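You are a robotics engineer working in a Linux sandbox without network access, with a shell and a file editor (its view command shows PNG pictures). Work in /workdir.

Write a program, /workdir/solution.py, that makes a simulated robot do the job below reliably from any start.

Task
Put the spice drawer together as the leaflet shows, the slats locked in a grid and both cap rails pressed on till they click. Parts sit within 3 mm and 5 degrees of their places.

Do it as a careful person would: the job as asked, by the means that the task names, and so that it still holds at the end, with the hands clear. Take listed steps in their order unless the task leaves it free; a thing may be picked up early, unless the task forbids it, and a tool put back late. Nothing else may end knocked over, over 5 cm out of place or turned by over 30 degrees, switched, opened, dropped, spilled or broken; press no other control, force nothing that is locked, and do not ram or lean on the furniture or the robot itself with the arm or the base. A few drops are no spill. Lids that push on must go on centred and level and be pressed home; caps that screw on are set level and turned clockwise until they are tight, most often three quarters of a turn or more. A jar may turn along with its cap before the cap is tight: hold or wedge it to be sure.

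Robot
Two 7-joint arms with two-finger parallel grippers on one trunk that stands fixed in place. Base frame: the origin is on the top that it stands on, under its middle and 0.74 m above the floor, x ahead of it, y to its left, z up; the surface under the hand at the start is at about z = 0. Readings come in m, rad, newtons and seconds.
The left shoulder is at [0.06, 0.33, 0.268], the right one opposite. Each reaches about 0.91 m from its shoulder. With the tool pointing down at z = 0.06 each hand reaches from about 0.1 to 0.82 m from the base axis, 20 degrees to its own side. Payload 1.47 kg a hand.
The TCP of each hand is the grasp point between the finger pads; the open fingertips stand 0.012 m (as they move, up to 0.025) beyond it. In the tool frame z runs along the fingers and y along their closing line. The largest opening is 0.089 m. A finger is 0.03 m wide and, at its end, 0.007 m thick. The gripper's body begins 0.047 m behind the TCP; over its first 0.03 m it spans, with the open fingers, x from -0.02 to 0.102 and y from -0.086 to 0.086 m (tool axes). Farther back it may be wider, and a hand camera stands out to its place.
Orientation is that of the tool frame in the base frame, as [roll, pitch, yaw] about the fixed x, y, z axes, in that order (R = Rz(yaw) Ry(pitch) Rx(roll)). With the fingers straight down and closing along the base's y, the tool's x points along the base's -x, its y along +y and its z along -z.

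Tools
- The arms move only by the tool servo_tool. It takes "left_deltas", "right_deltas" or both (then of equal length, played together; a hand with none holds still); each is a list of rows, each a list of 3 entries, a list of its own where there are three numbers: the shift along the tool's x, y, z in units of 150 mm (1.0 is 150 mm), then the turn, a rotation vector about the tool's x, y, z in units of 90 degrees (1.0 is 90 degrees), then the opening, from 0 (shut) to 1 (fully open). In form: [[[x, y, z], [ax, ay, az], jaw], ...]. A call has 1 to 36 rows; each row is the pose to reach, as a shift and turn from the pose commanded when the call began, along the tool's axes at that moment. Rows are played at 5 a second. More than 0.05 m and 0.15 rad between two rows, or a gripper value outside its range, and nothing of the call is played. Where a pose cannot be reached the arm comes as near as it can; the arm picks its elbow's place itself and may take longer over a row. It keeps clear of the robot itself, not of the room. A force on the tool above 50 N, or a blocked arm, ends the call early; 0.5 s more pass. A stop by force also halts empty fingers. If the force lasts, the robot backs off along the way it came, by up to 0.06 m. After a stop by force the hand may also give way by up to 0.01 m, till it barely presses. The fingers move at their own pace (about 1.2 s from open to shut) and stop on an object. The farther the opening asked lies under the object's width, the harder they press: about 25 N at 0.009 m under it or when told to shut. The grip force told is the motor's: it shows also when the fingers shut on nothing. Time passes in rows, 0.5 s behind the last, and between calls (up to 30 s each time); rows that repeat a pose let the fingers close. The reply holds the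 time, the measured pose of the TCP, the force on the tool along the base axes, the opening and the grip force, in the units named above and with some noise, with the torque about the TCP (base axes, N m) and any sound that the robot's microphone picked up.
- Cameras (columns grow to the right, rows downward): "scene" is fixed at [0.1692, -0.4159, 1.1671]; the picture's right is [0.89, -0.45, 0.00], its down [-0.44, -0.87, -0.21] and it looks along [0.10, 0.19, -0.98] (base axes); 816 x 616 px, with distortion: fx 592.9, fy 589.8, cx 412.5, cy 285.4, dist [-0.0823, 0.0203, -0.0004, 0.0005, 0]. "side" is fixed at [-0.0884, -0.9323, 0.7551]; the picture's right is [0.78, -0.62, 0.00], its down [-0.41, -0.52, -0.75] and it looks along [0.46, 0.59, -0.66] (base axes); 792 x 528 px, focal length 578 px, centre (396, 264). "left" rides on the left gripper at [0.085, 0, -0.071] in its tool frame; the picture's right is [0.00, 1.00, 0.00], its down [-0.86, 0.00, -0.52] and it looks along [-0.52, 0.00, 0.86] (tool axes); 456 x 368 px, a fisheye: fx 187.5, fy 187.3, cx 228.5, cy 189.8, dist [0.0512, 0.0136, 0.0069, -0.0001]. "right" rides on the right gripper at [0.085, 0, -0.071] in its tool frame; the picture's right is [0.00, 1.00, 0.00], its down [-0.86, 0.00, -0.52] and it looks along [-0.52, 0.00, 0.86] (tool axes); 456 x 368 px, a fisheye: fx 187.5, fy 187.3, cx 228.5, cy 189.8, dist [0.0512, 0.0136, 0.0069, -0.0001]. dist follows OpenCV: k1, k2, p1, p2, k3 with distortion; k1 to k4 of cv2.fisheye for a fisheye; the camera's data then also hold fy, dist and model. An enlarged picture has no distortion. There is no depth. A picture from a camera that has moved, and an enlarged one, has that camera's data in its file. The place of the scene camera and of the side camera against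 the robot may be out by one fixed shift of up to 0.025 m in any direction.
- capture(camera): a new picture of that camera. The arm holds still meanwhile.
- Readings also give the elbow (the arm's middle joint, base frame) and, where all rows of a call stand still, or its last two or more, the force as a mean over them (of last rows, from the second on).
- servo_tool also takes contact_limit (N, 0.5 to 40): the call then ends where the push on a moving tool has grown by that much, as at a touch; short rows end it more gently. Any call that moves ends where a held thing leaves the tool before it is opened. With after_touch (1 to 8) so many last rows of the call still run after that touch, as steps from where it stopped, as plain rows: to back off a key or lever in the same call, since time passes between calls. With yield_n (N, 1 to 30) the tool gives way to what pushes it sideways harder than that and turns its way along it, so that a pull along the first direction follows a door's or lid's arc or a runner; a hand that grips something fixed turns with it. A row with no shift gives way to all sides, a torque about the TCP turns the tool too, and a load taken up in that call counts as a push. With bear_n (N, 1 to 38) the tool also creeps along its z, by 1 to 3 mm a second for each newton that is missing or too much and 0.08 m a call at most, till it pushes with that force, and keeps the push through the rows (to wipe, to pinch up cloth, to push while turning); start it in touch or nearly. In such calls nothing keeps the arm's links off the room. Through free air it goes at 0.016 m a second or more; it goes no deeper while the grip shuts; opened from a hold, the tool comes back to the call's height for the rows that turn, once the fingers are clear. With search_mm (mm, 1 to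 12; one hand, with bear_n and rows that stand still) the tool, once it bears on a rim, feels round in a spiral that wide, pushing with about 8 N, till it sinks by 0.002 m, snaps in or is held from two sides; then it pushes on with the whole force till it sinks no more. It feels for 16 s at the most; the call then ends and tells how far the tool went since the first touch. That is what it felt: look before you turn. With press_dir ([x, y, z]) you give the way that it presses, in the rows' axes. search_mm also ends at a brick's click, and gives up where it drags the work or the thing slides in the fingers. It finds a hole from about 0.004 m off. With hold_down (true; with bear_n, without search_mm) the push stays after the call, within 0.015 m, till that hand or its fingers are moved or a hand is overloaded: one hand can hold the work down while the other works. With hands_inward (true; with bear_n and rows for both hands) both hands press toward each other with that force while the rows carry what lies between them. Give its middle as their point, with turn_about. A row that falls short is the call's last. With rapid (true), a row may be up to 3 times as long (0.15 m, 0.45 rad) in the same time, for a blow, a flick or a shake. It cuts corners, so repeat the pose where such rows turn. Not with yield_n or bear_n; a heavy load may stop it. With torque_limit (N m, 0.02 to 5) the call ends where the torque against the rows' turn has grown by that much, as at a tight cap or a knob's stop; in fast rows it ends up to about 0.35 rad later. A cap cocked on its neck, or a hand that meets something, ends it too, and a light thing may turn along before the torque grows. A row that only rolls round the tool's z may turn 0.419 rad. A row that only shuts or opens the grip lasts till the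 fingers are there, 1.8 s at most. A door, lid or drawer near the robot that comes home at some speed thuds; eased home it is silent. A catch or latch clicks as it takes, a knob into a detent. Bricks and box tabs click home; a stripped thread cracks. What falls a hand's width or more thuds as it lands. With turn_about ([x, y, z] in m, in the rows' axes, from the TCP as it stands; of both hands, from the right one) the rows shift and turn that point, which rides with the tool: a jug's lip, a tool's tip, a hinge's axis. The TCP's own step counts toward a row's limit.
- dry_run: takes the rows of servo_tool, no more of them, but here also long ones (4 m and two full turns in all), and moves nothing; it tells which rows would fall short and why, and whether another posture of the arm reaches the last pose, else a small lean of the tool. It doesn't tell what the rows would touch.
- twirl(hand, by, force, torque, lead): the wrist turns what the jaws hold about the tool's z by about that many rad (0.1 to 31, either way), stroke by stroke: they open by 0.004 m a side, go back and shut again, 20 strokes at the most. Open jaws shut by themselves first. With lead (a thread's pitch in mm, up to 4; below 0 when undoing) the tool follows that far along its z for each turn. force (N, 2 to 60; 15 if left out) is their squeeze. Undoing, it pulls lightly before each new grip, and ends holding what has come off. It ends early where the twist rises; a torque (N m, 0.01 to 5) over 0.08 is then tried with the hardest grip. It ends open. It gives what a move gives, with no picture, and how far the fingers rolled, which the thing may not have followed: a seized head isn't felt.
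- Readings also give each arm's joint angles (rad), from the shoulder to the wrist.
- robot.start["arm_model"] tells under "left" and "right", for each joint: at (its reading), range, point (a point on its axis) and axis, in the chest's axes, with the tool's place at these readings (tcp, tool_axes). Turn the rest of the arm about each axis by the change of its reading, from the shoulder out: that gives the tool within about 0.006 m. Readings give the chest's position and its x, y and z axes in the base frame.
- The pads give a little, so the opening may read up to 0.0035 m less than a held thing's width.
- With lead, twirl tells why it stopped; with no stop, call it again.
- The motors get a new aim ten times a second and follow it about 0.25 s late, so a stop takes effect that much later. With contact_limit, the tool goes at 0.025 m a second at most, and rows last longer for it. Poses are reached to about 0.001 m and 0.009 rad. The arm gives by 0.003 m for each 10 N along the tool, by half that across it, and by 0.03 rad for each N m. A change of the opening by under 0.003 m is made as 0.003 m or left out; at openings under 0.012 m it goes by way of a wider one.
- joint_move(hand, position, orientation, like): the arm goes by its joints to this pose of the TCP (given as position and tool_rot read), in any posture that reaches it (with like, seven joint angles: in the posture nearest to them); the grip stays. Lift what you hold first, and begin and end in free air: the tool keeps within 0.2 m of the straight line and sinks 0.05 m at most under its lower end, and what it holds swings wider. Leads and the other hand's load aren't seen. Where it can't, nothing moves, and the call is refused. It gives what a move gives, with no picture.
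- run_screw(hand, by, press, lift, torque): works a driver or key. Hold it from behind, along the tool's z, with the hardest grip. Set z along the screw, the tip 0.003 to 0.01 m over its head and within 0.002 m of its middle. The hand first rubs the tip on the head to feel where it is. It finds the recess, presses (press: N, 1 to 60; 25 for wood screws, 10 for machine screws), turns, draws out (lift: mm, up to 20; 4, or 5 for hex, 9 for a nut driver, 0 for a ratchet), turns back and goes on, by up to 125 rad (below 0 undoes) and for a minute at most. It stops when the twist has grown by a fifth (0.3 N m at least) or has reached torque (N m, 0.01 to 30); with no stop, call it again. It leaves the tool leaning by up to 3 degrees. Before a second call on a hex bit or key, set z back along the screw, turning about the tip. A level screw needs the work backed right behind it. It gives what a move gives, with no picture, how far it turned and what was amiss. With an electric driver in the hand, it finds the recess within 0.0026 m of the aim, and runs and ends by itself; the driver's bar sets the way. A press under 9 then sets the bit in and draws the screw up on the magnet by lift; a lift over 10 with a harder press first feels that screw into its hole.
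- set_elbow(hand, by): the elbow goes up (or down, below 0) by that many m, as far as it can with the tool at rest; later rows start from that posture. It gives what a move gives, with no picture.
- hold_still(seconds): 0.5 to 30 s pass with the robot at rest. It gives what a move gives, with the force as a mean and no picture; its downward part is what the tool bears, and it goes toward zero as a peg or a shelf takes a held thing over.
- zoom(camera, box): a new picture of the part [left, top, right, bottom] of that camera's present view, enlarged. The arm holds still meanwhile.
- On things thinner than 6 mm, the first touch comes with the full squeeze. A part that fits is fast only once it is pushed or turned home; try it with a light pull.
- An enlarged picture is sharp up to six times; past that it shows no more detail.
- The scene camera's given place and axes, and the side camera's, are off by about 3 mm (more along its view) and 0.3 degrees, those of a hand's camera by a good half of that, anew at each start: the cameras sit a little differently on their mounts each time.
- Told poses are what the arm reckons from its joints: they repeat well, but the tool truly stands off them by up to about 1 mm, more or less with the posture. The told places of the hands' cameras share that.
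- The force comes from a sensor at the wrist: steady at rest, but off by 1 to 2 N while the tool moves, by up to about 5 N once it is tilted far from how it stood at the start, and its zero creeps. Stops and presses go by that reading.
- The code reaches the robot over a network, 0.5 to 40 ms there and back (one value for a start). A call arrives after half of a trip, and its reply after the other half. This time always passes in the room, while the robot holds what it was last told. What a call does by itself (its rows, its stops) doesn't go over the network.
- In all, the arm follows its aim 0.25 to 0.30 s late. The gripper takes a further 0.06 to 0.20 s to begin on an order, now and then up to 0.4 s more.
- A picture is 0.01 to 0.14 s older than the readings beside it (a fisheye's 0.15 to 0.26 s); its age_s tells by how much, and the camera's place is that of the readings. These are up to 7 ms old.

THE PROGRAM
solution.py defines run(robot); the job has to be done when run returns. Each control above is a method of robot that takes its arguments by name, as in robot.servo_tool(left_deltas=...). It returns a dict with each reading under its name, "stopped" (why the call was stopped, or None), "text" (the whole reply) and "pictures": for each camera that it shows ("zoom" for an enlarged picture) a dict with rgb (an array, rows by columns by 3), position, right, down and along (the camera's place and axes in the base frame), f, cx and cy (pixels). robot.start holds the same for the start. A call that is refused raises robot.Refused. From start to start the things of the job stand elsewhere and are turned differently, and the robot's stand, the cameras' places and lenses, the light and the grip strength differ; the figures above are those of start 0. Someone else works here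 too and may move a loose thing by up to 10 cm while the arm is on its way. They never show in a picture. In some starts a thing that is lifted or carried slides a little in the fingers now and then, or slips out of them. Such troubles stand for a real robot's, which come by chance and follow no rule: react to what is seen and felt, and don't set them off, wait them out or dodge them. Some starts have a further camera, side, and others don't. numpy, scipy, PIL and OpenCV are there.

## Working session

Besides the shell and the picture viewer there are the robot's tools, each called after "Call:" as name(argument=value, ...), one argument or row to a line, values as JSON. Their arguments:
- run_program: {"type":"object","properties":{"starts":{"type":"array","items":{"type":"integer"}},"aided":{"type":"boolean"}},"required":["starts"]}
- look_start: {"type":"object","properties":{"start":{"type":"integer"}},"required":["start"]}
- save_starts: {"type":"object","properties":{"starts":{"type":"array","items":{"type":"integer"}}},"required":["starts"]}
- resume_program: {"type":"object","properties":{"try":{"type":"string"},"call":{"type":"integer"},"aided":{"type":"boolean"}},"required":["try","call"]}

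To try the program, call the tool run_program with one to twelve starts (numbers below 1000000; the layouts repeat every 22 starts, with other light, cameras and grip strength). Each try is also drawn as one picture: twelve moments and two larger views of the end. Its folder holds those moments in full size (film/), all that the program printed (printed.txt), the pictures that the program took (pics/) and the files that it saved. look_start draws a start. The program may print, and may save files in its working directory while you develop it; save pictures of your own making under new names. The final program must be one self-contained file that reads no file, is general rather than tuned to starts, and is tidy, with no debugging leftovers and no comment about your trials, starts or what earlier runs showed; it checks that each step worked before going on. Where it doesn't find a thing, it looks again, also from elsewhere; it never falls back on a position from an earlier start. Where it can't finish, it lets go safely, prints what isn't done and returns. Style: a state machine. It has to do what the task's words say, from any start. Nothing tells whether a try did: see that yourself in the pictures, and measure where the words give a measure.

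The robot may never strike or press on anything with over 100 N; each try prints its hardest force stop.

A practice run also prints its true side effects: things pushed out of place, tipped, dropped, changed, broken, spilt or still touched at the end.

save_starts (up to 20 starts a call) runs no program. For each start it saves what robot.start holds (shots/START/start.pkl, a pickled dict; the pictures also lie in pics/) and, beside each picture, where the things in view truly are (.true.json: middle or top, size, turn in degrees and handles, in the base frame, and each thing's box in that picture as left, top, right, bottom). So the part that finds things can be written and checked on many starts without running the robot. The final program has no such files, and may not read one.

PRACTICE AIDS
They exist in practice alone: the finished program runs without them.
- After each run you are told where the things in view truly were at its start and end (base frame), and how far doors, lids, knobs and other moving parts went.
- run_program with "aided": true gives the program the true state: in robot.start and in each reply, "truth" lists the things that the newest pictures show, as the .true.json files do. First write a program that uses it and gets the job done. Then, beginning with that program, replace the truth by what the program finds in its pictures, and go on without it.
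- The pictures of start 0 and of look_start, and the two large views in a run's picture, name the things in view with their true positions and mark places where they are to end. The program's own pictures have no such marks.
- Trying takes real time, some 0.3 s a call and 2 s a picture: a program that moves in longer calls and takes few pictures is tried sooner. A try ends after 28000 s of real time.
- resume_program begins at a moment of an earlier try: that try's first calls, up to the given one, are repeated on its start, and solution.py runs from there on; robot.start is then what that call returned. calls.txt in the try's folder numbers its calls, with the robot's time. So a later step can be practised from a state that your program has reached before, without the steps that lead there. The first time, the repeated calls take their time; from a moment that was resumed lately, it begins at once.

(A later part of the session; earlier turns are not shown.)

```bash
cd /workdir && f() { sed -n "$2,$3p" runs/$1/log.txt | grep -v "joints allow a turn about the tool's z of: \[[-0-9., ]*\]$" | cut -c1-${4:-200}; }; f 026_start30 135 285 | grep -A12 "^VERIFY" | head -24; echo -----; f 026_start30 571 900 | grep -E "^[A-Z]|grasp|cap rail v.*sup 0.[6-9]|short|^    !|no reach" | cut -c1-170 | awk '!(/no reach/ && c++>3)' | head -70; echo ----; f 026_start32 641 660;
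```

```text
VERIFY [the back panel] call 102 t=244 cpu=77
    fit frame v32-33 (315.6 -179.9 -0.0 | -0.00 -0.00 -0.06) step [ 0.8  0.7 -0.  -0.  -0.  -1.2] sup 0.71 end 0.69 n 1131 ev 407
    fit back panel v32-33 (418.2 -177.8 5.0 | 0.00 -1.18 89.44) step [  2.    0.7  -5.3   1.3 -14.7  -7.8] sup 0.79 end 0.47 n 395 ev 176
      0.0 [4.01 5.79]
LOCATE [the back panel] call 109 t=286 cpu=77
    fit back panel v34-34 (418.0 -180.7 5.7 | 0.11 -1.16 89.98) step [-2.8  0.1  0.8  2.   0.4  9.3] sup 0.78 end 0.48 n 175 ev 75
PICK [the back panel] call 115 t=306 cpu=77
      0.0 [-0.6  -0.1  -1.7   0.17  0.02 -0.07]
    grasp right q 0 along 0 open 36 w 12.0 (0.0 0.0 68.6 | 180.00 0.00 -0.00)
ALIGN [the back panel] call 121 t=315 cpu=78
    fit frame v35-36 (314.9 -180.7 -0.0 | -0.00 -0.00 0.04) step [-0.8 -0.8 -0.  -0.  -0.   1.8] sup 0.72 end 0.71 n 785 ev 287
    fit back panel v35-35 (398.7 -180.2 120.8 | 0.09 0.16 89.97) step [-0.   0.4  0.9  0.   4.9 -0.7] sup 0.68 end 0.46 n 79 ev 26
INSERT [the back panel] call 124 t=318 cpu=78
--
VERIFY [the back panel] call 143 t=345 cpu=78
    fit frame v37-38 (314.6 -180.5 -0.0 | 0.00 -0.00 0.03) step [-0.2  0.2 -0.   0.  -0.  -0.2] sup 0.61 end 0.58 n 764 ev 199
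    fit back panel v37-38 (419.1 -179.5 7.4 | -0.23 -0.23 89.93) step [ 0.9  0.9 -0.6 -4.  -4.  -2. ] sup 0.71 end 0.62 n 580 ev 207
      0.0 [1.21 1.15]
CHOOSE [the front] call 148 t=353 cpu=78
LOCATE [the front] call 148 t=353 cpu=78
    fit front v39-39 (329.5 -476.4 4.4 | -0.36 -0.23 0.04) step [-0.2  0.9 -0.1  0.4 -0.2 -4.3] sup 0.83 end 0.62 n 403 ev 195
PICK [the front] call 151 t=360 cpu=80
      0.0 [ 0.3  -0.9  -5.9  -0.16  0.01  0.08]
    grasp right q 0 along 0 open 40 w 16.0 (0.0 -26.0 98.4 | 180.00 0.00 -0.00)
-----
CHOOSE [the right cap rail] call 368 t=710 cpu=86
LOCATE [the right cap rail] call 368 t=710 cpu=86
    fit cap rail v71-71 (336.5 -668.3 -1.5 | -1.05 -0.03 31.03) step [ 1.   0.8 -0.5 -0.  -0.   1.2] sup 0.84 end 0.97 n 128 ev 63
PICK [the right cap rail] call 371 t=718 cpu=87
    grasp right q 0 along 10 open 42 w 17.9 (10.0 0.0 26.8 | 180.00 0.00 -0.00)
ALIGN [the right cap rail] call 377 t=728 cpu=87
    ! right right joints allow a turn about the tool's z of: [5.236, -1.571] / stopped in row 4 (right hand): the held thing left the tool; the commanded pose is now the 
SEARCH [the right cap rail] call 378 t=729 cpu=87
    fit cap rail v72-78 (334.3 -665.2 -0.3 | -0.24 -0.23 31.83) step [ 0.6  4.5  0.8 14.2 -3.7 15.1] sup 0.78 end 0.77 n 1341 ev 583
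    fit cap rail v72-78 (330.0 -658.4 7.0 | 85.50 -0.25 31.91) step [ -0.1   0.8  -1.  -74.4   1.5   0.4] sup 0.61 end 0.62 n 1631 ev 426
    fit cap rail v72-78 (337.9 -671.2 5.4 | -79.40 -0.24 31.90) step [ -0.1   0.   -0.2 189.1  -1.3  -0.1] sup 0.62 end 0.72 n 1571 ev 420
LOCATE [the right cap rail] call 398 t=760 cpu=107
    dry: right hand would fall short: row 5, 6, 7, 8, 9, 10 (row 5: joint 7 at its end (1 is at the shoulder); short by 0.005 m and 0.908 rad; another posture of the arm 
    no reach right ['(342.3 -659.8 87.4 | 179.76 -0.23 31.83)', '(342.6 -659.9 27.4 | 179.76 -0.23 31.83)', '(325.3 -318.8 146.8 | 180.00 0.00 0.07)', '(325.3 -318.8 105.
    dry: right hand would fall short: row 5, 6, 7, 8, 9, 10 (row 5: joint 7 at its end (1 is at the shoulder); short by 0.005 m and 0.89 rad; another posture of the arm r
    no reach right ['(338.1 -662.4 87.4 | 179.76 -0.23 31.83)', '(338.4 -662.5 27.4 | 179.76 -0.23 31.83)', '(320.3 -318.8 146.8 | 180.00 0.00 0.07)', '(320.3 -318.8 105.
    dry: right hand would fall short: row 5, 6, 7, 8, 9, 10 (row 5: joint 7 at its end (1 is at the shoulder); short by 0.004 m and 0.925 rad; another posture of the arm 
    no reach right ['(346.6 -657.1 87.4 | 179.76 -0.23 31.83)', '(346.9 -657.2 27.4 | 179.76 -0.23 31.83)', '(330.3 -318.8 146.8 | 180.00 0.00 0.07)', '(330.3 -318.8 105.
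    dry: right hand would fall short: row 6, 7 (row 6: joint 2, 7 at its end (1 is at the shoulder); short by 0.038 m and 2.042 rad; another posture of the arm reaches th
    no reach right ['(325.3 -670.3 87.3 | -179.76 0.23 -148.17)', '(325.7 -670.4 27.3 | -179.76 0.23 -148.17)', '(325.3 -318.8 146.8 | 180.00 0.00 0.07)', '(325.3 -318.8 
    dry: right hand would fall short: row 5, 6, 7, 8, 9, 10 (row 5: joint 7 at its end (1 is at the shoulder); short by 0.004 m and 0.873 rad; another posture of the arm 
    dry: right hand would fall short: row 5, 6, 7, 8, 9, 10 (row 5: joint 7 at its end (1 is at the shoulder); short by 0.005 m and 0.908 rad; another posture of the arm 
    dry: right hand would fall short: row 5, 6, 7, 8, 9, 10 (row 5: joint 7 at its end (1 is at the shoulder); short by 0.005 m and 0.925 rad; another posture of the arm 
    dry: right hand would fall short: row 6, 7 (row 6: joint 2, 7 at its end (1 is at the shoulder); short by 0.039 m and 2.042 rad; another posture of the arm reaches th
    dry: right hand would fall short: row 6, 7 (row 6: joint 2, 7 at its end (1 is at the shoulder); short by 0.038 m and 2.042 rad; another posture of the arm reaches th
    dry: right hand would fall short: row 5, 6, 7, 8, 9, 10 (row 5: joint 7 at its end (1 is at the shoulder); short by 0.005 m and 0.908 rad; another posture of the arm 
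    dry: right hand would fall short: row 5, 6, 7, 8, 9, 10 (row 5: joint 7 at its end (1 is at the shoulder); short by 0.005 m and 0.873 rad; another posture of the arm 
    dry: right hand would fall short: row 5, 6, 7, 8, 9, 10 (row 5: joint 7 at its end (1 is at the shoulder); short by 0.005 m and 0.89 rad; another posture of the arm r
    dry: right hand would fall short: row 5, 6, 7, 8, 9, 10 (row 5: joint 7 at its end (1 is at the shoulder); short by 0.004 m and 0.925 rad; another posture of the arm 
    dry: right hand would fall short: row 5, 6, 7, 8, 9, 10 (row 5: joint 7 at its end (1 is at the shoulder); short by 0.005 m and 0.942 rad; another posture of the arm 
    dry: right hand would fall short: row 6, 7 (row 6: joint 2, 7 at its end (1 is at the shoulder); short by 0.039 m and 2.042 rad; another posture of the arm reaches th
    dry: right hand would fall short: row 6, 7 (row 6: joint 2, 7 at its end (1 is at the shoulder); short by 0.038 m and 2.042 rad; another posture of the arm reaches th
    dry: right hand would fall short: row 6, 7 (row 6: joint 2, 7 at its end (1 is at the shoulder); short by 0.038 m and 2.042 rad; another posture of the arm reaches th
    dry: right hand would fall short: row 5, 6, 7, 8, 9, 10 (row 5: joint 7 at its end (1 is at the shoulder); short by 0.005 m and 0.89 rad; another posture of the arm r
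    dry: right hand would fall short: row 5, 6, 7, 8, 9, 10 (row 5: joint 7 at its end (1 is at the shoulder); short by 0.005 m and 0.908 rad; another posture of the arm 
    dry: right hand would fall short: row 6, 7 (row 6: joint 2, 7 at its end (1 is at the shoulder); short by 0.038 m and 2.025 rad; another posture of the arm reaches th
    dry: right hand would fall short: row 5, 6, 7, 8, 9, 10 (row 5: joint 7 at its end (1 is at the shoulder); short by 0.005 m and 0.942 rad; another posture of the arm 
    dry: right hand would fall short: row 5, 6, 7, 8, 9, 10 (row 5: joint 7 at its end (1 is at the shoulder); short by 0.004 m and 0.855 rad; another posture of the arm 
    dry: right hand would fall short: row 5, 6, 7, 8, 9, 10 (row 5: joint 7 at its end (1 is at the shoulder); short by 0.004 m and 0.873 rad; another posture of the arm 
    dry: right hand would fall short: row 5, 6, 7, 8, 9, 10 (row 5: joint 7 at its end (1 is at the shoulder); short by 0.005 m and 0.908 rad; another posture of the arm 
    dry: right hand would fall short: row 5, 6, 7, 8, 9, 10 (row 5: joint 7 at its end (1 is at the shoulder); short by 0.005 m and 0.925 rad; another posture of the arm 
    dry: right hand would fall short: row 6, 7 (row 6: joint 2, 7 at its end (1 is at the shoulder); short by 0.04 m and 2.042 rad; another posture of the arm reaches the
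    dry: right hand would fall short: row 6, 7 (row 6: joint 2, 7 at its end (1 is at the shoulder); short by 0.039 m and 2.042 rad; another posture of the arm reaches th
    dry: right hand would fall short: row 6, 7 (row 6: joint 2, 7 at its end (1 is at the shoulder); short by 0.038 m and 2.042 rad; another posture of the arm reaches th
    dry: right hand would fall short: row 6, 7 (row 6: joint 2, 7 at its end (1 is at the shoulder); short by 0.038 m and 2.042 rad; another posture of the arm reaches th
    dry: right hand would fall short: row 5, 6, 7, 8, 9, 10 (row 5: joint 7 at its end (1 is at the shoulder); short by 0.005 m and 0.89 rad; another posture of the arm r
    dry: right hand would fall short: row 5, 6, 7, 8, 9, 10 (row 5: joint 7 at its end (1 is at the shoulder); short by 0.005 m and 0.908 rad; another posture of the arm 
    dry: right hand would fall short: row 5, 6, 7, 8, 9, 10 (row 5: joint 7 at its end (1 is at the shoulder); short by 0.005 m and 0.925 rad; another posture of the arm 
    dry: right hand would fall short: row 6, 7 (row 6: joint 2, 7 at its end (1 is at the shoulder); short by 0.039 m and 2.025 rad; another posture of the arm reaches th
    dry: right hand would fall short: row 6, 7 (row 6: joint 2, 7 at its end (1 is at the shoulder); short by 0.038 m and 2.025 rad; another posture of the arm reaches th
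    dry: right hand would fall short: row 5, 6, 7, 8, 9, 10 (row 5: joint 7 at its end (1 is at the shoulder); short by 0.005 m and 0.908 rad; another posture of the arm 
    dry: right hand would fall short: row 5, 6, 7, 8, 9, 10 (row 5: joint 7 at its end (1 is at the shoulder); short by 0.005 m and 0.838 rad; another posture of the arm 
    dry: right hand would fall short: row 5, 6, 7, 8, 9, 10 (row 5: joint 7 at its end (1 is at the shoulder); short by 0.005 m and 0.873 rad; another posture of the arm 
    dry: right hand would fall short: row 5, 6, 7, 8, 9, 10 (row 5: joint 7 at its end (1 is at the shoulder); short by 0.005 m and 0.89 rad; another posture of the arm r
    dry: right hand would fall short: row 5, 6, 7, 8, 9, 10 (row 5: joint 7 at its end (1 is at the shoulder); short by 0.004 m and 0.925 rad; another posture of the arm 
    dry: right hand would fall short: row 5, 6, 7, 8, 9, 10 (row 5: joint 7 at its end (1 is at the shoulder); short by 0.005 m and 0.942 rad; another posture of the arm 
DISLODGE [the right cap rail] call 438 t=760 cpu=109
SEARCH [the right cap rail] call 446 t=805 cpu=112
    fit cap rail v79-85 (332.4 -666.8 0.2 | -1.04 -0.23 31.82) step [-1.8  4.1  1.3  0.2 -3.8 15. ] sup 0.66 end 0.14 n 1341 ev 413
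    fit cap rail v79-85 (361.7 -648.7 0.3 | -0.92 -0.26 31.79) step [ 0.3 -0.  -0.1  2.1 -0.5 -0.6] sup 0.79 end 0.75 n 1348 ev 588
    fit cap rail v79-85 (357.2 -642.0 7.6 | 84.85 -0.15 31.87) step [ -0.3   0.9  -0.9 -73.8   1.5  -1.9] sup 0.61 end 0.67 n 1637 ev 422
    fit cap rail v79-85 (365.1 -654.6 6.0 | -79.76 -0.21 31.78) step [ -0.2  -0.   -0.1 194.8   0.2   0.9] sup 0.63 end 0.72 n 1575 ev 434
LOCATE [the right cap rail] call 466 t=839 cpu=127
    dry: right hand would fall short: row 5, 6, 7, 8, 9, 10 (row 5: joint 7 at its end (1 is at the shoulder); short by 0.006 m and 0.977 rad; another posture of the arm 
    dry: right hand would fall short: row 5, 6, 7, 8, 9, 10 (row 5: joint 7 at its end (1 is at the shoulder); short by 0.006 m and 0.96 rad; another posture of the arm r
    dry: right hand would fall short: row 5, 6, 7, 8, 9, 10 (row 5: joint 7 at its end (1 is at the shoulder); short by 0.006 m and 0.977 rad; another posture of the arm 
    dry: right hand would fall short: row 6, 7 (row 6: joint 2, 7 at its end (1 is at the shoulder); short by 0.035 m and 2.059 rad; another posture of the arm reaches th
    dry: right hand would fall short: row 5, 6, 7, 8, 9, 10 (row 5: joint 7 at its end (1 is at the shoulder); short by 0.006 m and 0.942 rad; another posture of the arm 
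    dry: right hand would fall short: row 5, 6, 7, 8, 9, 10 (row 5: joint 7 at its end (1 is at the shoulder); short by 0.006 m and 0.977 rad; another posture of the arm 
    dry: right hand would fall short: row 5, 6, 7, 8, 9, 10 (row 5: joint 7 at its end (1 is at the shoulder); short by 0.006 m and 0.995 rad; another posture of the arm 
----
CHOOSE [the near long slat] call 383 t=706 cpu=123
LOCATE [the near long slat] call 383 t=706 cpu=123
    fit long slat v67-67 (330.4 -419.4 0.2 | 12.78 0.08 -0.00) step [-0.1  6.2 -0.3  0.6  0.3 -3.5] sup 0.50 end 0.27 n 221 ev 33
SEARCH [the near long slat] call 386 t=712 cpu=124
    fit frame v68-74 (314.3 -180.5 0.0 | -0.00 -0.00 0.05) step [-0.3 -0.6  0.  -0.  -0.   0. ] sup 0.59 end 0.53 n 1779 ev 425
    fit leaflet v68-74 (510.4 -49.8 2.7 | -30.53 -0.26 -93.95) step [  1.4   3.7  -1.  -21.1  -4.3  -2.8] sup 0.81 end 0.73 n 561 ev 260
```

```bash
cd /workdir && wc -l src/*.py && cat src/a_geometry.py src/b_shapes.py
```

```text
  201 src/a_geometry.py
  102 src/b_shapes.py
  227 src/c_vision.py
  239 src/d_search.py
  230 src/e_arm.py
   40 src/f_grasps.py
  680 src/g_job.py
 1719 total
"""Assembles the spice drawer: back, front, three short slats, two long slats, two cap rails.

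Things are found by fitting their edge models to the hands' pictures. Lengths are in metres
unless a name or a docstring says mm; a pose is a 4 x 4 matrix in the base frame.
"""
import itertools
from collections import Counter
from contextlib import suppress
from enum import Enum, auto
from functools import cache, cached_property
from typing import NamedTuple

import cv2
import numpy as np
from scipy.spatial.transform import Rotation

MM = 0.001
PI = np.pi


# ---------------------------------------------------------------- poses and boxes

def pose_of(position=(0, 0, 0), turn=(0, 0, 0)):
    """The pose at a position, turned by a rotation vector."""
    pose = np.eye(4)
    pose[:3, :3] = Rotation.from_rotvec(turn).as_matrix()
    pose[:3, 3] = position
    return pose


def inverse(pose):
    return np.linalg.inv(pose)


def apply(pose, points):
    return np.asarray(points, float) @ pose[:3, :3].T + pose[:3, 3]


def transport(pose):
    """How a small shift and turn in a pose's own axes read in the axes that it is given in."""
    turn = pose[:3, :3]
    return np.block([[turn, np.cross(pose[:3, 3], turn.T).T], [np.zeros((3, 3)), turn]])


def step_between(a, b):
    """The shift and the turn, in a's axes, that take pose a to pose b."""
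    return np.concatenate([(inverse(a) @ b)[:3, 3], turn_between(a, b)])


def raised(pose, height):
    return pose_of((0, 0, height)) @ pose


def turn_between(a, b):
    """The rotation vector, in a's axes, that turns pose a into pose b."""
    return Rotation.from_matrix(a[:3, :3].T @ b[:3, :3]).as_rotvec()


def angle_between(a, b):
    return np.linalg.norm(turn_between(a, b))


def distance(a, b):
    return np.linalg.norm(a[:3, 3] - b[:3, 3])


def blend(a, b, share):
    pose = a @ pose_of(turn=share * turn_between(a, b))
    pose[:3, 3] += share * (b[:3, 3] - a[:3, 3])
    return pose


def heading(pose):
    return np.arctan2(pose[1, 0], pose[0, 0])


def levelled(pose):
    return pose_of(pose[:3, 3], (0, 0, heading(pose)))


def unit(vectors):
    return vectors / np.maximum(np.linalg.norm(vectors, axis=-1, keepdims=True), 1e-12)


def box(x, y, z):
    """A box from its three ranges in mm."""
    return np.sort(np.array([x, y, z], float), axis=1).T * MM


class Solid:
    """Boxes placed in the base frame: their middles, axes (as columns) and half sizes."""

    def __init__(self, *placed):
        middles, axes, halves = [np.zeros((0, 3))], [np.zeros((0, 3, 3))], [np.zeros((0, 3))]
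        for pose, boxes in placed:
            middles.append(apply(pose, boxes.mean(axis=1)))
            axes.append(np.broadcast_to(pose[:3, :3], (len(boxes), 3, 3)))
            halves.append((boxes[:, 1] - boxes[:, 0]) / 2)
        self.middles, self.axes, self.halves = map(np.concatenate, (middles, axes, halves))

    def first_hit(self, origin, rays):
        """For each ray, the multiple of it at which it enters the solid, and that face's number."""
        towards = self.middles - origin
        clear = (towards ** 2).sum(axis=1) - (self.halves ** 2).sum(axis=1)
        ray, hit = np.nonzero(unit(rays) @ towards.T > np.where(clear > 0, np.sqrt(abs(clear)), -np.inf))
        way = (rays @ self.axes)[hit, ray].T + 1e-12
        centre = np.einsum("ni,nij->jn", towards, self.axes)[:, hit] / way
        span = self.halves.T[:, hit] / np.abs(way)
        enter, leave = (centre - span).max(axis=0), (centre + span).min(axis=0)
        order = np.nonzero((enter < leave) & (leave > 0))[0]
        order = order[np.argsort(-enter[order])]
        nearest, faces = np.full(len(rays), np.inf), np.full(len(rays), -1)
        nearest[ray[order]] = enter[order]
        faces[ray[order]] = 3 * hit[order] + (centre - span)[:, order].argmax(axis=0)
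        return nearest, faces

    def gap(self, other):
        """The least gap to another solid by separating axes; below zero where they overlap."""
        between = other.middles[None] - self.middles[:, None]
        reach = np.linalg.norm(self.halves, axis=1)[:, None] + np.linalg.norm(other.halves, axis=1)
        i, j = np.nonzero(np.linalg.norm(between, axis=2) < reach + 0.05)
        if len(i) == 0:
            return 0.05
        a, b = self.axes[i].transpose(0, 2, 1), other.axes[j].transpose(0, 2, 1)
        normals = np.concatenate([a, b, np.cross(a[:, :, None], b[:, None]).reshape(-1, 9, 3)], 1)
        usable = np.linalg.norm(normals, axis=2) > 1e-3
        normals = unit(normals)
        gaps = (np.abs(normals @ between[i, j, :, None])
                - np.abs(normals @ self.axes[i]) @ self.halves[i, :, None]
                - np.abs(normals @ other.axes[j]) @ other.halves[j, :, None])[..., 0]
        return min(0.05, np.where(usable, gaps, -np.inf).max(axis=1).min())


def solid_of(things, *more):
    return Solid(*[thing.placed for thing in things], *more)


class Shape:
    """A rigid shape made of boxes, with points along its edges.

    x runs along its length, z up from its foot. core is the box whose long edges anchor a
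    search; bulk holds boxes that take room but show no useful edges. It is gripped by its core
    or its other handles: from its top best lead mm from the middle, from other sides best aside
    mm from it, which leaves room for a second hand. roll is its lean when it stands.
    """

    def __init__(self, name, boxes, core, bulk=(), spacing=4, roll=0.0, lead=0, aside=70, handles=()):
        self.name, self.core, self.roll = name, core, roll
        self.lead, self.aside, self.handles = lead * MM, aside * MM, [core, *handles]
        self.boxes = np.array([*boxes, *bulk])
        self.low, self.high = self.boxes[:, 0].min(axis=0), self.boxes[:, 1].max(axis=0)
        self.middle = (self.low + self.high) / 2
        self.sided = bool(abs(self.boxes[:, :, 1].sum()) > MM)
        self.corners = np.array([corner for low, high in self.boxes
                                 for corner in itertools.product(*zip(low, high))])
        found = [self._edge(low, high, axis, sides, spacing * MM)
                 for low, high in boxes for axis in range(3)
                 for sides in itertools.product((-1, 1), repeat=2)]
        self.points, self.tangents, self.outward, self.convex = map(np.concatenate, zip(*found))

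    def _edge(self, low, high, axis, sides, spacing):
        """Points on one edge of a box, where the shape as a whole has a corner."""
        length = high[axis] - low[axis]
        count = max(2, round(length / spacing)) if length > 3.5 * MM else 0
        across = np.delete(np.eye(3), axis, axis=0)
        points = np.tile(np.where(np.array(sides) @ across > 0, high, low), (count, 1))
        points[:, axis] = low[axis] + length * (np.arange(count) + 0.5) / max(count, 1)
        quadrants = np.array([(1, 1), (1, -1), (-1, 1), (-1, -1)]) @ across
        probes = (points[:, None] + 0.2 * MM * quadrants)[:, :, None]
        filled = ((probes > self.boxes[:, 0]) & (probes < self.boxes[:, 1])).all(axis=3).any(axis=2)
        outward = np.sign(-(filled @ quadrants))
        keep = filled.sum(axis=1) % 2 == 1
        return (points[keep], np.tile(np.eye(3)[axis], (keep.sum(), 1)), outward[keep],
                filled.sum(axis=1)[keep] == 1)


class Thing:
    """A shape at a pose."""

    def __init__(self, shape, pose):
        self.shape, self.pose = shape, pose

    @property
    def middle(self):
        return apply(self.pose, self.shape.middle)

    @property
    def placed(self):
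        return self.pose, self.shape.boxes



class Obstacle(NamedTuple):
    """Boxes that take room and hide things, but that are not looked for."""
    pose: np.ndarray
    boxes: np.ndarray
    shape = None

    @property
    def placed(self):
        return self.pose, self.boxes

# ---------------------------------------------------------------- the kit and the gripper (mm)

PANEL_AT = 105.0
SHORT_AT = (-67.5, 0.0, 67.5)
LONG_AT = (33.5, -33.5)
WALL_AT = 138.0
FLOOR_TOP, PANEL_TOP, WALL_TOP, RAIL_FOOT = 8.0, 78.0, 90.0, 79.0
LEAD_IN = 1.3


def between_slots(ends, slots, widen=0.0):
    """The ranges that are left between two ends by slots, each given as (middle, width)."""
    cuts = [middle + side * (width / 2 + widen) for middle, width in slots for side in (-1, 1)]
    cuts = sorted(cuts + list(ends))
    return list(zip(cuts[::2], cuts[1::2]))


def slotted(half_length, slots, y, root, mouth):
    """A strip from height root to height mouth, cut by slots that widen at the mouth."""
    ends, neck = (-half_length, half_length), mouth - 3 * np.sign(mouth - root)
    return ([box(x, y, (root, neck)) for x in between_slots(ends, slots)]
            + [box(x, y, (neck, mouth)) for x in between_slots(ends, slots, LEAD_IN)])


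def frame_shape():
    grooves = [(side * PANEL_AT, 13) for side in (-1, 1)] + [(x, 7) for x in LONG_AT]
    boxes = [box((-120, 120), (-144, 144), (2, FLOOR_TOP))]
    mat_and_runners = [box((-135, 135), (-165, 165), (0, 2))]
    for side in (-1, 1):
        boxes += [box((-120, 120), (137 * side, 144 * side), (FLOOR_TOP, WALL_TOP))]
        boxes += slotted(120, grooves, (132 * side, 137 * side), FLOOR_TOP, WALL_TOP)
        mat_and_runners += [box((-112, 112), (144 * side, 150 * side), (25, 60))]
    return Shape("frame", boxes, box((-120, 120), (-144, 144), (2, WALL_TOP)), mat_and_runners, 7)


def rack_shape(low, high):
    """The two combs that hold a part upright, in the part's axes; low and high are its faces."""
    pieces = [((low - 21, high + 21), (-5, 0)), ((low - 21, low - 0.5), (0, 18)),
              ((high + 0.5, high + 21), (0, 18))]
    boxes = [box((38 * side, 62 * side), y, z) for side in (-1, 1) for y, z in pieces]
    return Shape("rack", boxes, boxes[0])


SHORT_SLOTS = [(y, 7) for y in SHORT_AT]
PANEL = [box((-136, 136), (-6, 2), (0, 70))] + slotted(136, SHORT_SLOTS, (2, 6), 0, 70)
FACE = box((-155, 155), (-34, -18), (0, 100))
FACING = ([box((-110, 110), (-18, -6), (0, 64)), box((-155, 155), (-32, -18), (0, 100))]
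          + [box((-155, 155), (-34, -32), z) for z in ((0, 22), (78, 100))]
          + [box((125 * side, 155 * side), (-34, -32), (22, 78)) for side in (-1, 1)])
KNOB = box((-13, 13), (-50, -34), (37, 63))

FRAME = frame_shape()
BACK = Shape("back panel", PANEL, box((-136, 136), (-6, 6), (0, 70)))
FRONT = Shape("front", PANEL + FACING, FACE, [KNOB], aside=0,
              handles=[box((-136, 136), (-18, 6), (0, 70)), KNOB])
SHORT = Shape("short slat", [box((-101.5, 101.5), (-3, 3), (0, 27))]
              + slotted(101.5, [(x, 7) for x in LONG_AT], (-3, 3), 27, 54),
              box((-101.5, 101.5), (-3, 3), (0, 54)))
LONG = Shape("long slat", [box((-136, 136), (-3, 3), (27, 54))]
             + slotted(136, SHORT_SLOTS, (-3, 3), 27, 0), box((-136, 136), (-3, 3), (0, 54)),
             lead=35)
RAIL = Shape("cap rail", [box((-120, 120), (-9, 9), (11, 14))]
             + [box((-120, 120), (6.2 * side, 9 * side), (0, 11)) for side in (-1, 1)],
             box((-120, 120), (-9, 9), (0, 14)), lead=10)
BAR = box((-80, 80), (-4, 4), (0, 21))
BATTEN = Shape("batten", [BAR], BAR)
RACKS = {BACK: rack_shape(-6, 6), FRONT: rack_shape(-34, 6), SHORT: rack_shape(-3, 3),
         LONG: rack_shape(-3, 3)}
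SHEET = box((-210, 210), (-1, 1), (0, 297))
LEAFLET = Shape("leaflet", [SHEET], SHEET, [box((-208, 208), (3, 40), (30, 240))], 6, roll=-0.51)
TABLE = Obstacle(np.eye(4), np.array([box((-500, 1200), (-1200, 1200), (-100, 0))]))
PILLAR = np.array([box((-65, 65), (-65, 65), (0, 380))])
UPPER_ARM = np.array([box((-55, 55), (-125, 125), (200, 340)), box((-200, 65), (-90, 90), (340, 680))])

FULL_OPENING = 0.089
CAMERA = np.array([[0, -0.855, -0.519, 0.085], [1, 0, 0, 0], [0, -0.519, 0.855, -0.071], [0, 0, 0, 1]])


def tip_reach(opening):
    """How far the fingertips stand beyond the TCP at an opening."""
    return np.interp(opening / MM, (0, 27, 55, 72, 89), (25, 24, 20.5, 17, 11.5)) * MM


def finger_boxes(opening):
    half, tip = opening / MM / 2, tip_reach(opening) / MM
    knuckle = 55 + 0.75 * half
    return np.array([piece for side in (-1, 1) for piece in (
        box((-15.5, 15.5), (side * half, side * (half + 7)), (tip - 9, tip)),
        box((-15.5, 15.5), (side * half, side * (half + 13)), (tip - 40, tip - 9)),
        box((-15, 15), (side * (half + 3), side * (half + 24)), (tip - 72, tip - 38)),
        box((-9, 9), (side * (half + 10), side * knuckle), (tip - 100, tip - 54)))])


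PALM = np.array([box((-26, 26), (-53, 53), (-100, -47)), box((-38, 38), (-53, 53), (-190, -100))])
HOUSING = np.array([box((26, 111), (-17, 17), (-130, -66)), box((-65, -26), (-20, 20), (-125, -80)),
                    box((-60, 60), (-60, 60), (-300, -190))])


def hand_boxes(opening):
    return np.concatenate([finger_boxes(opening), PALM, HOUSING])
```

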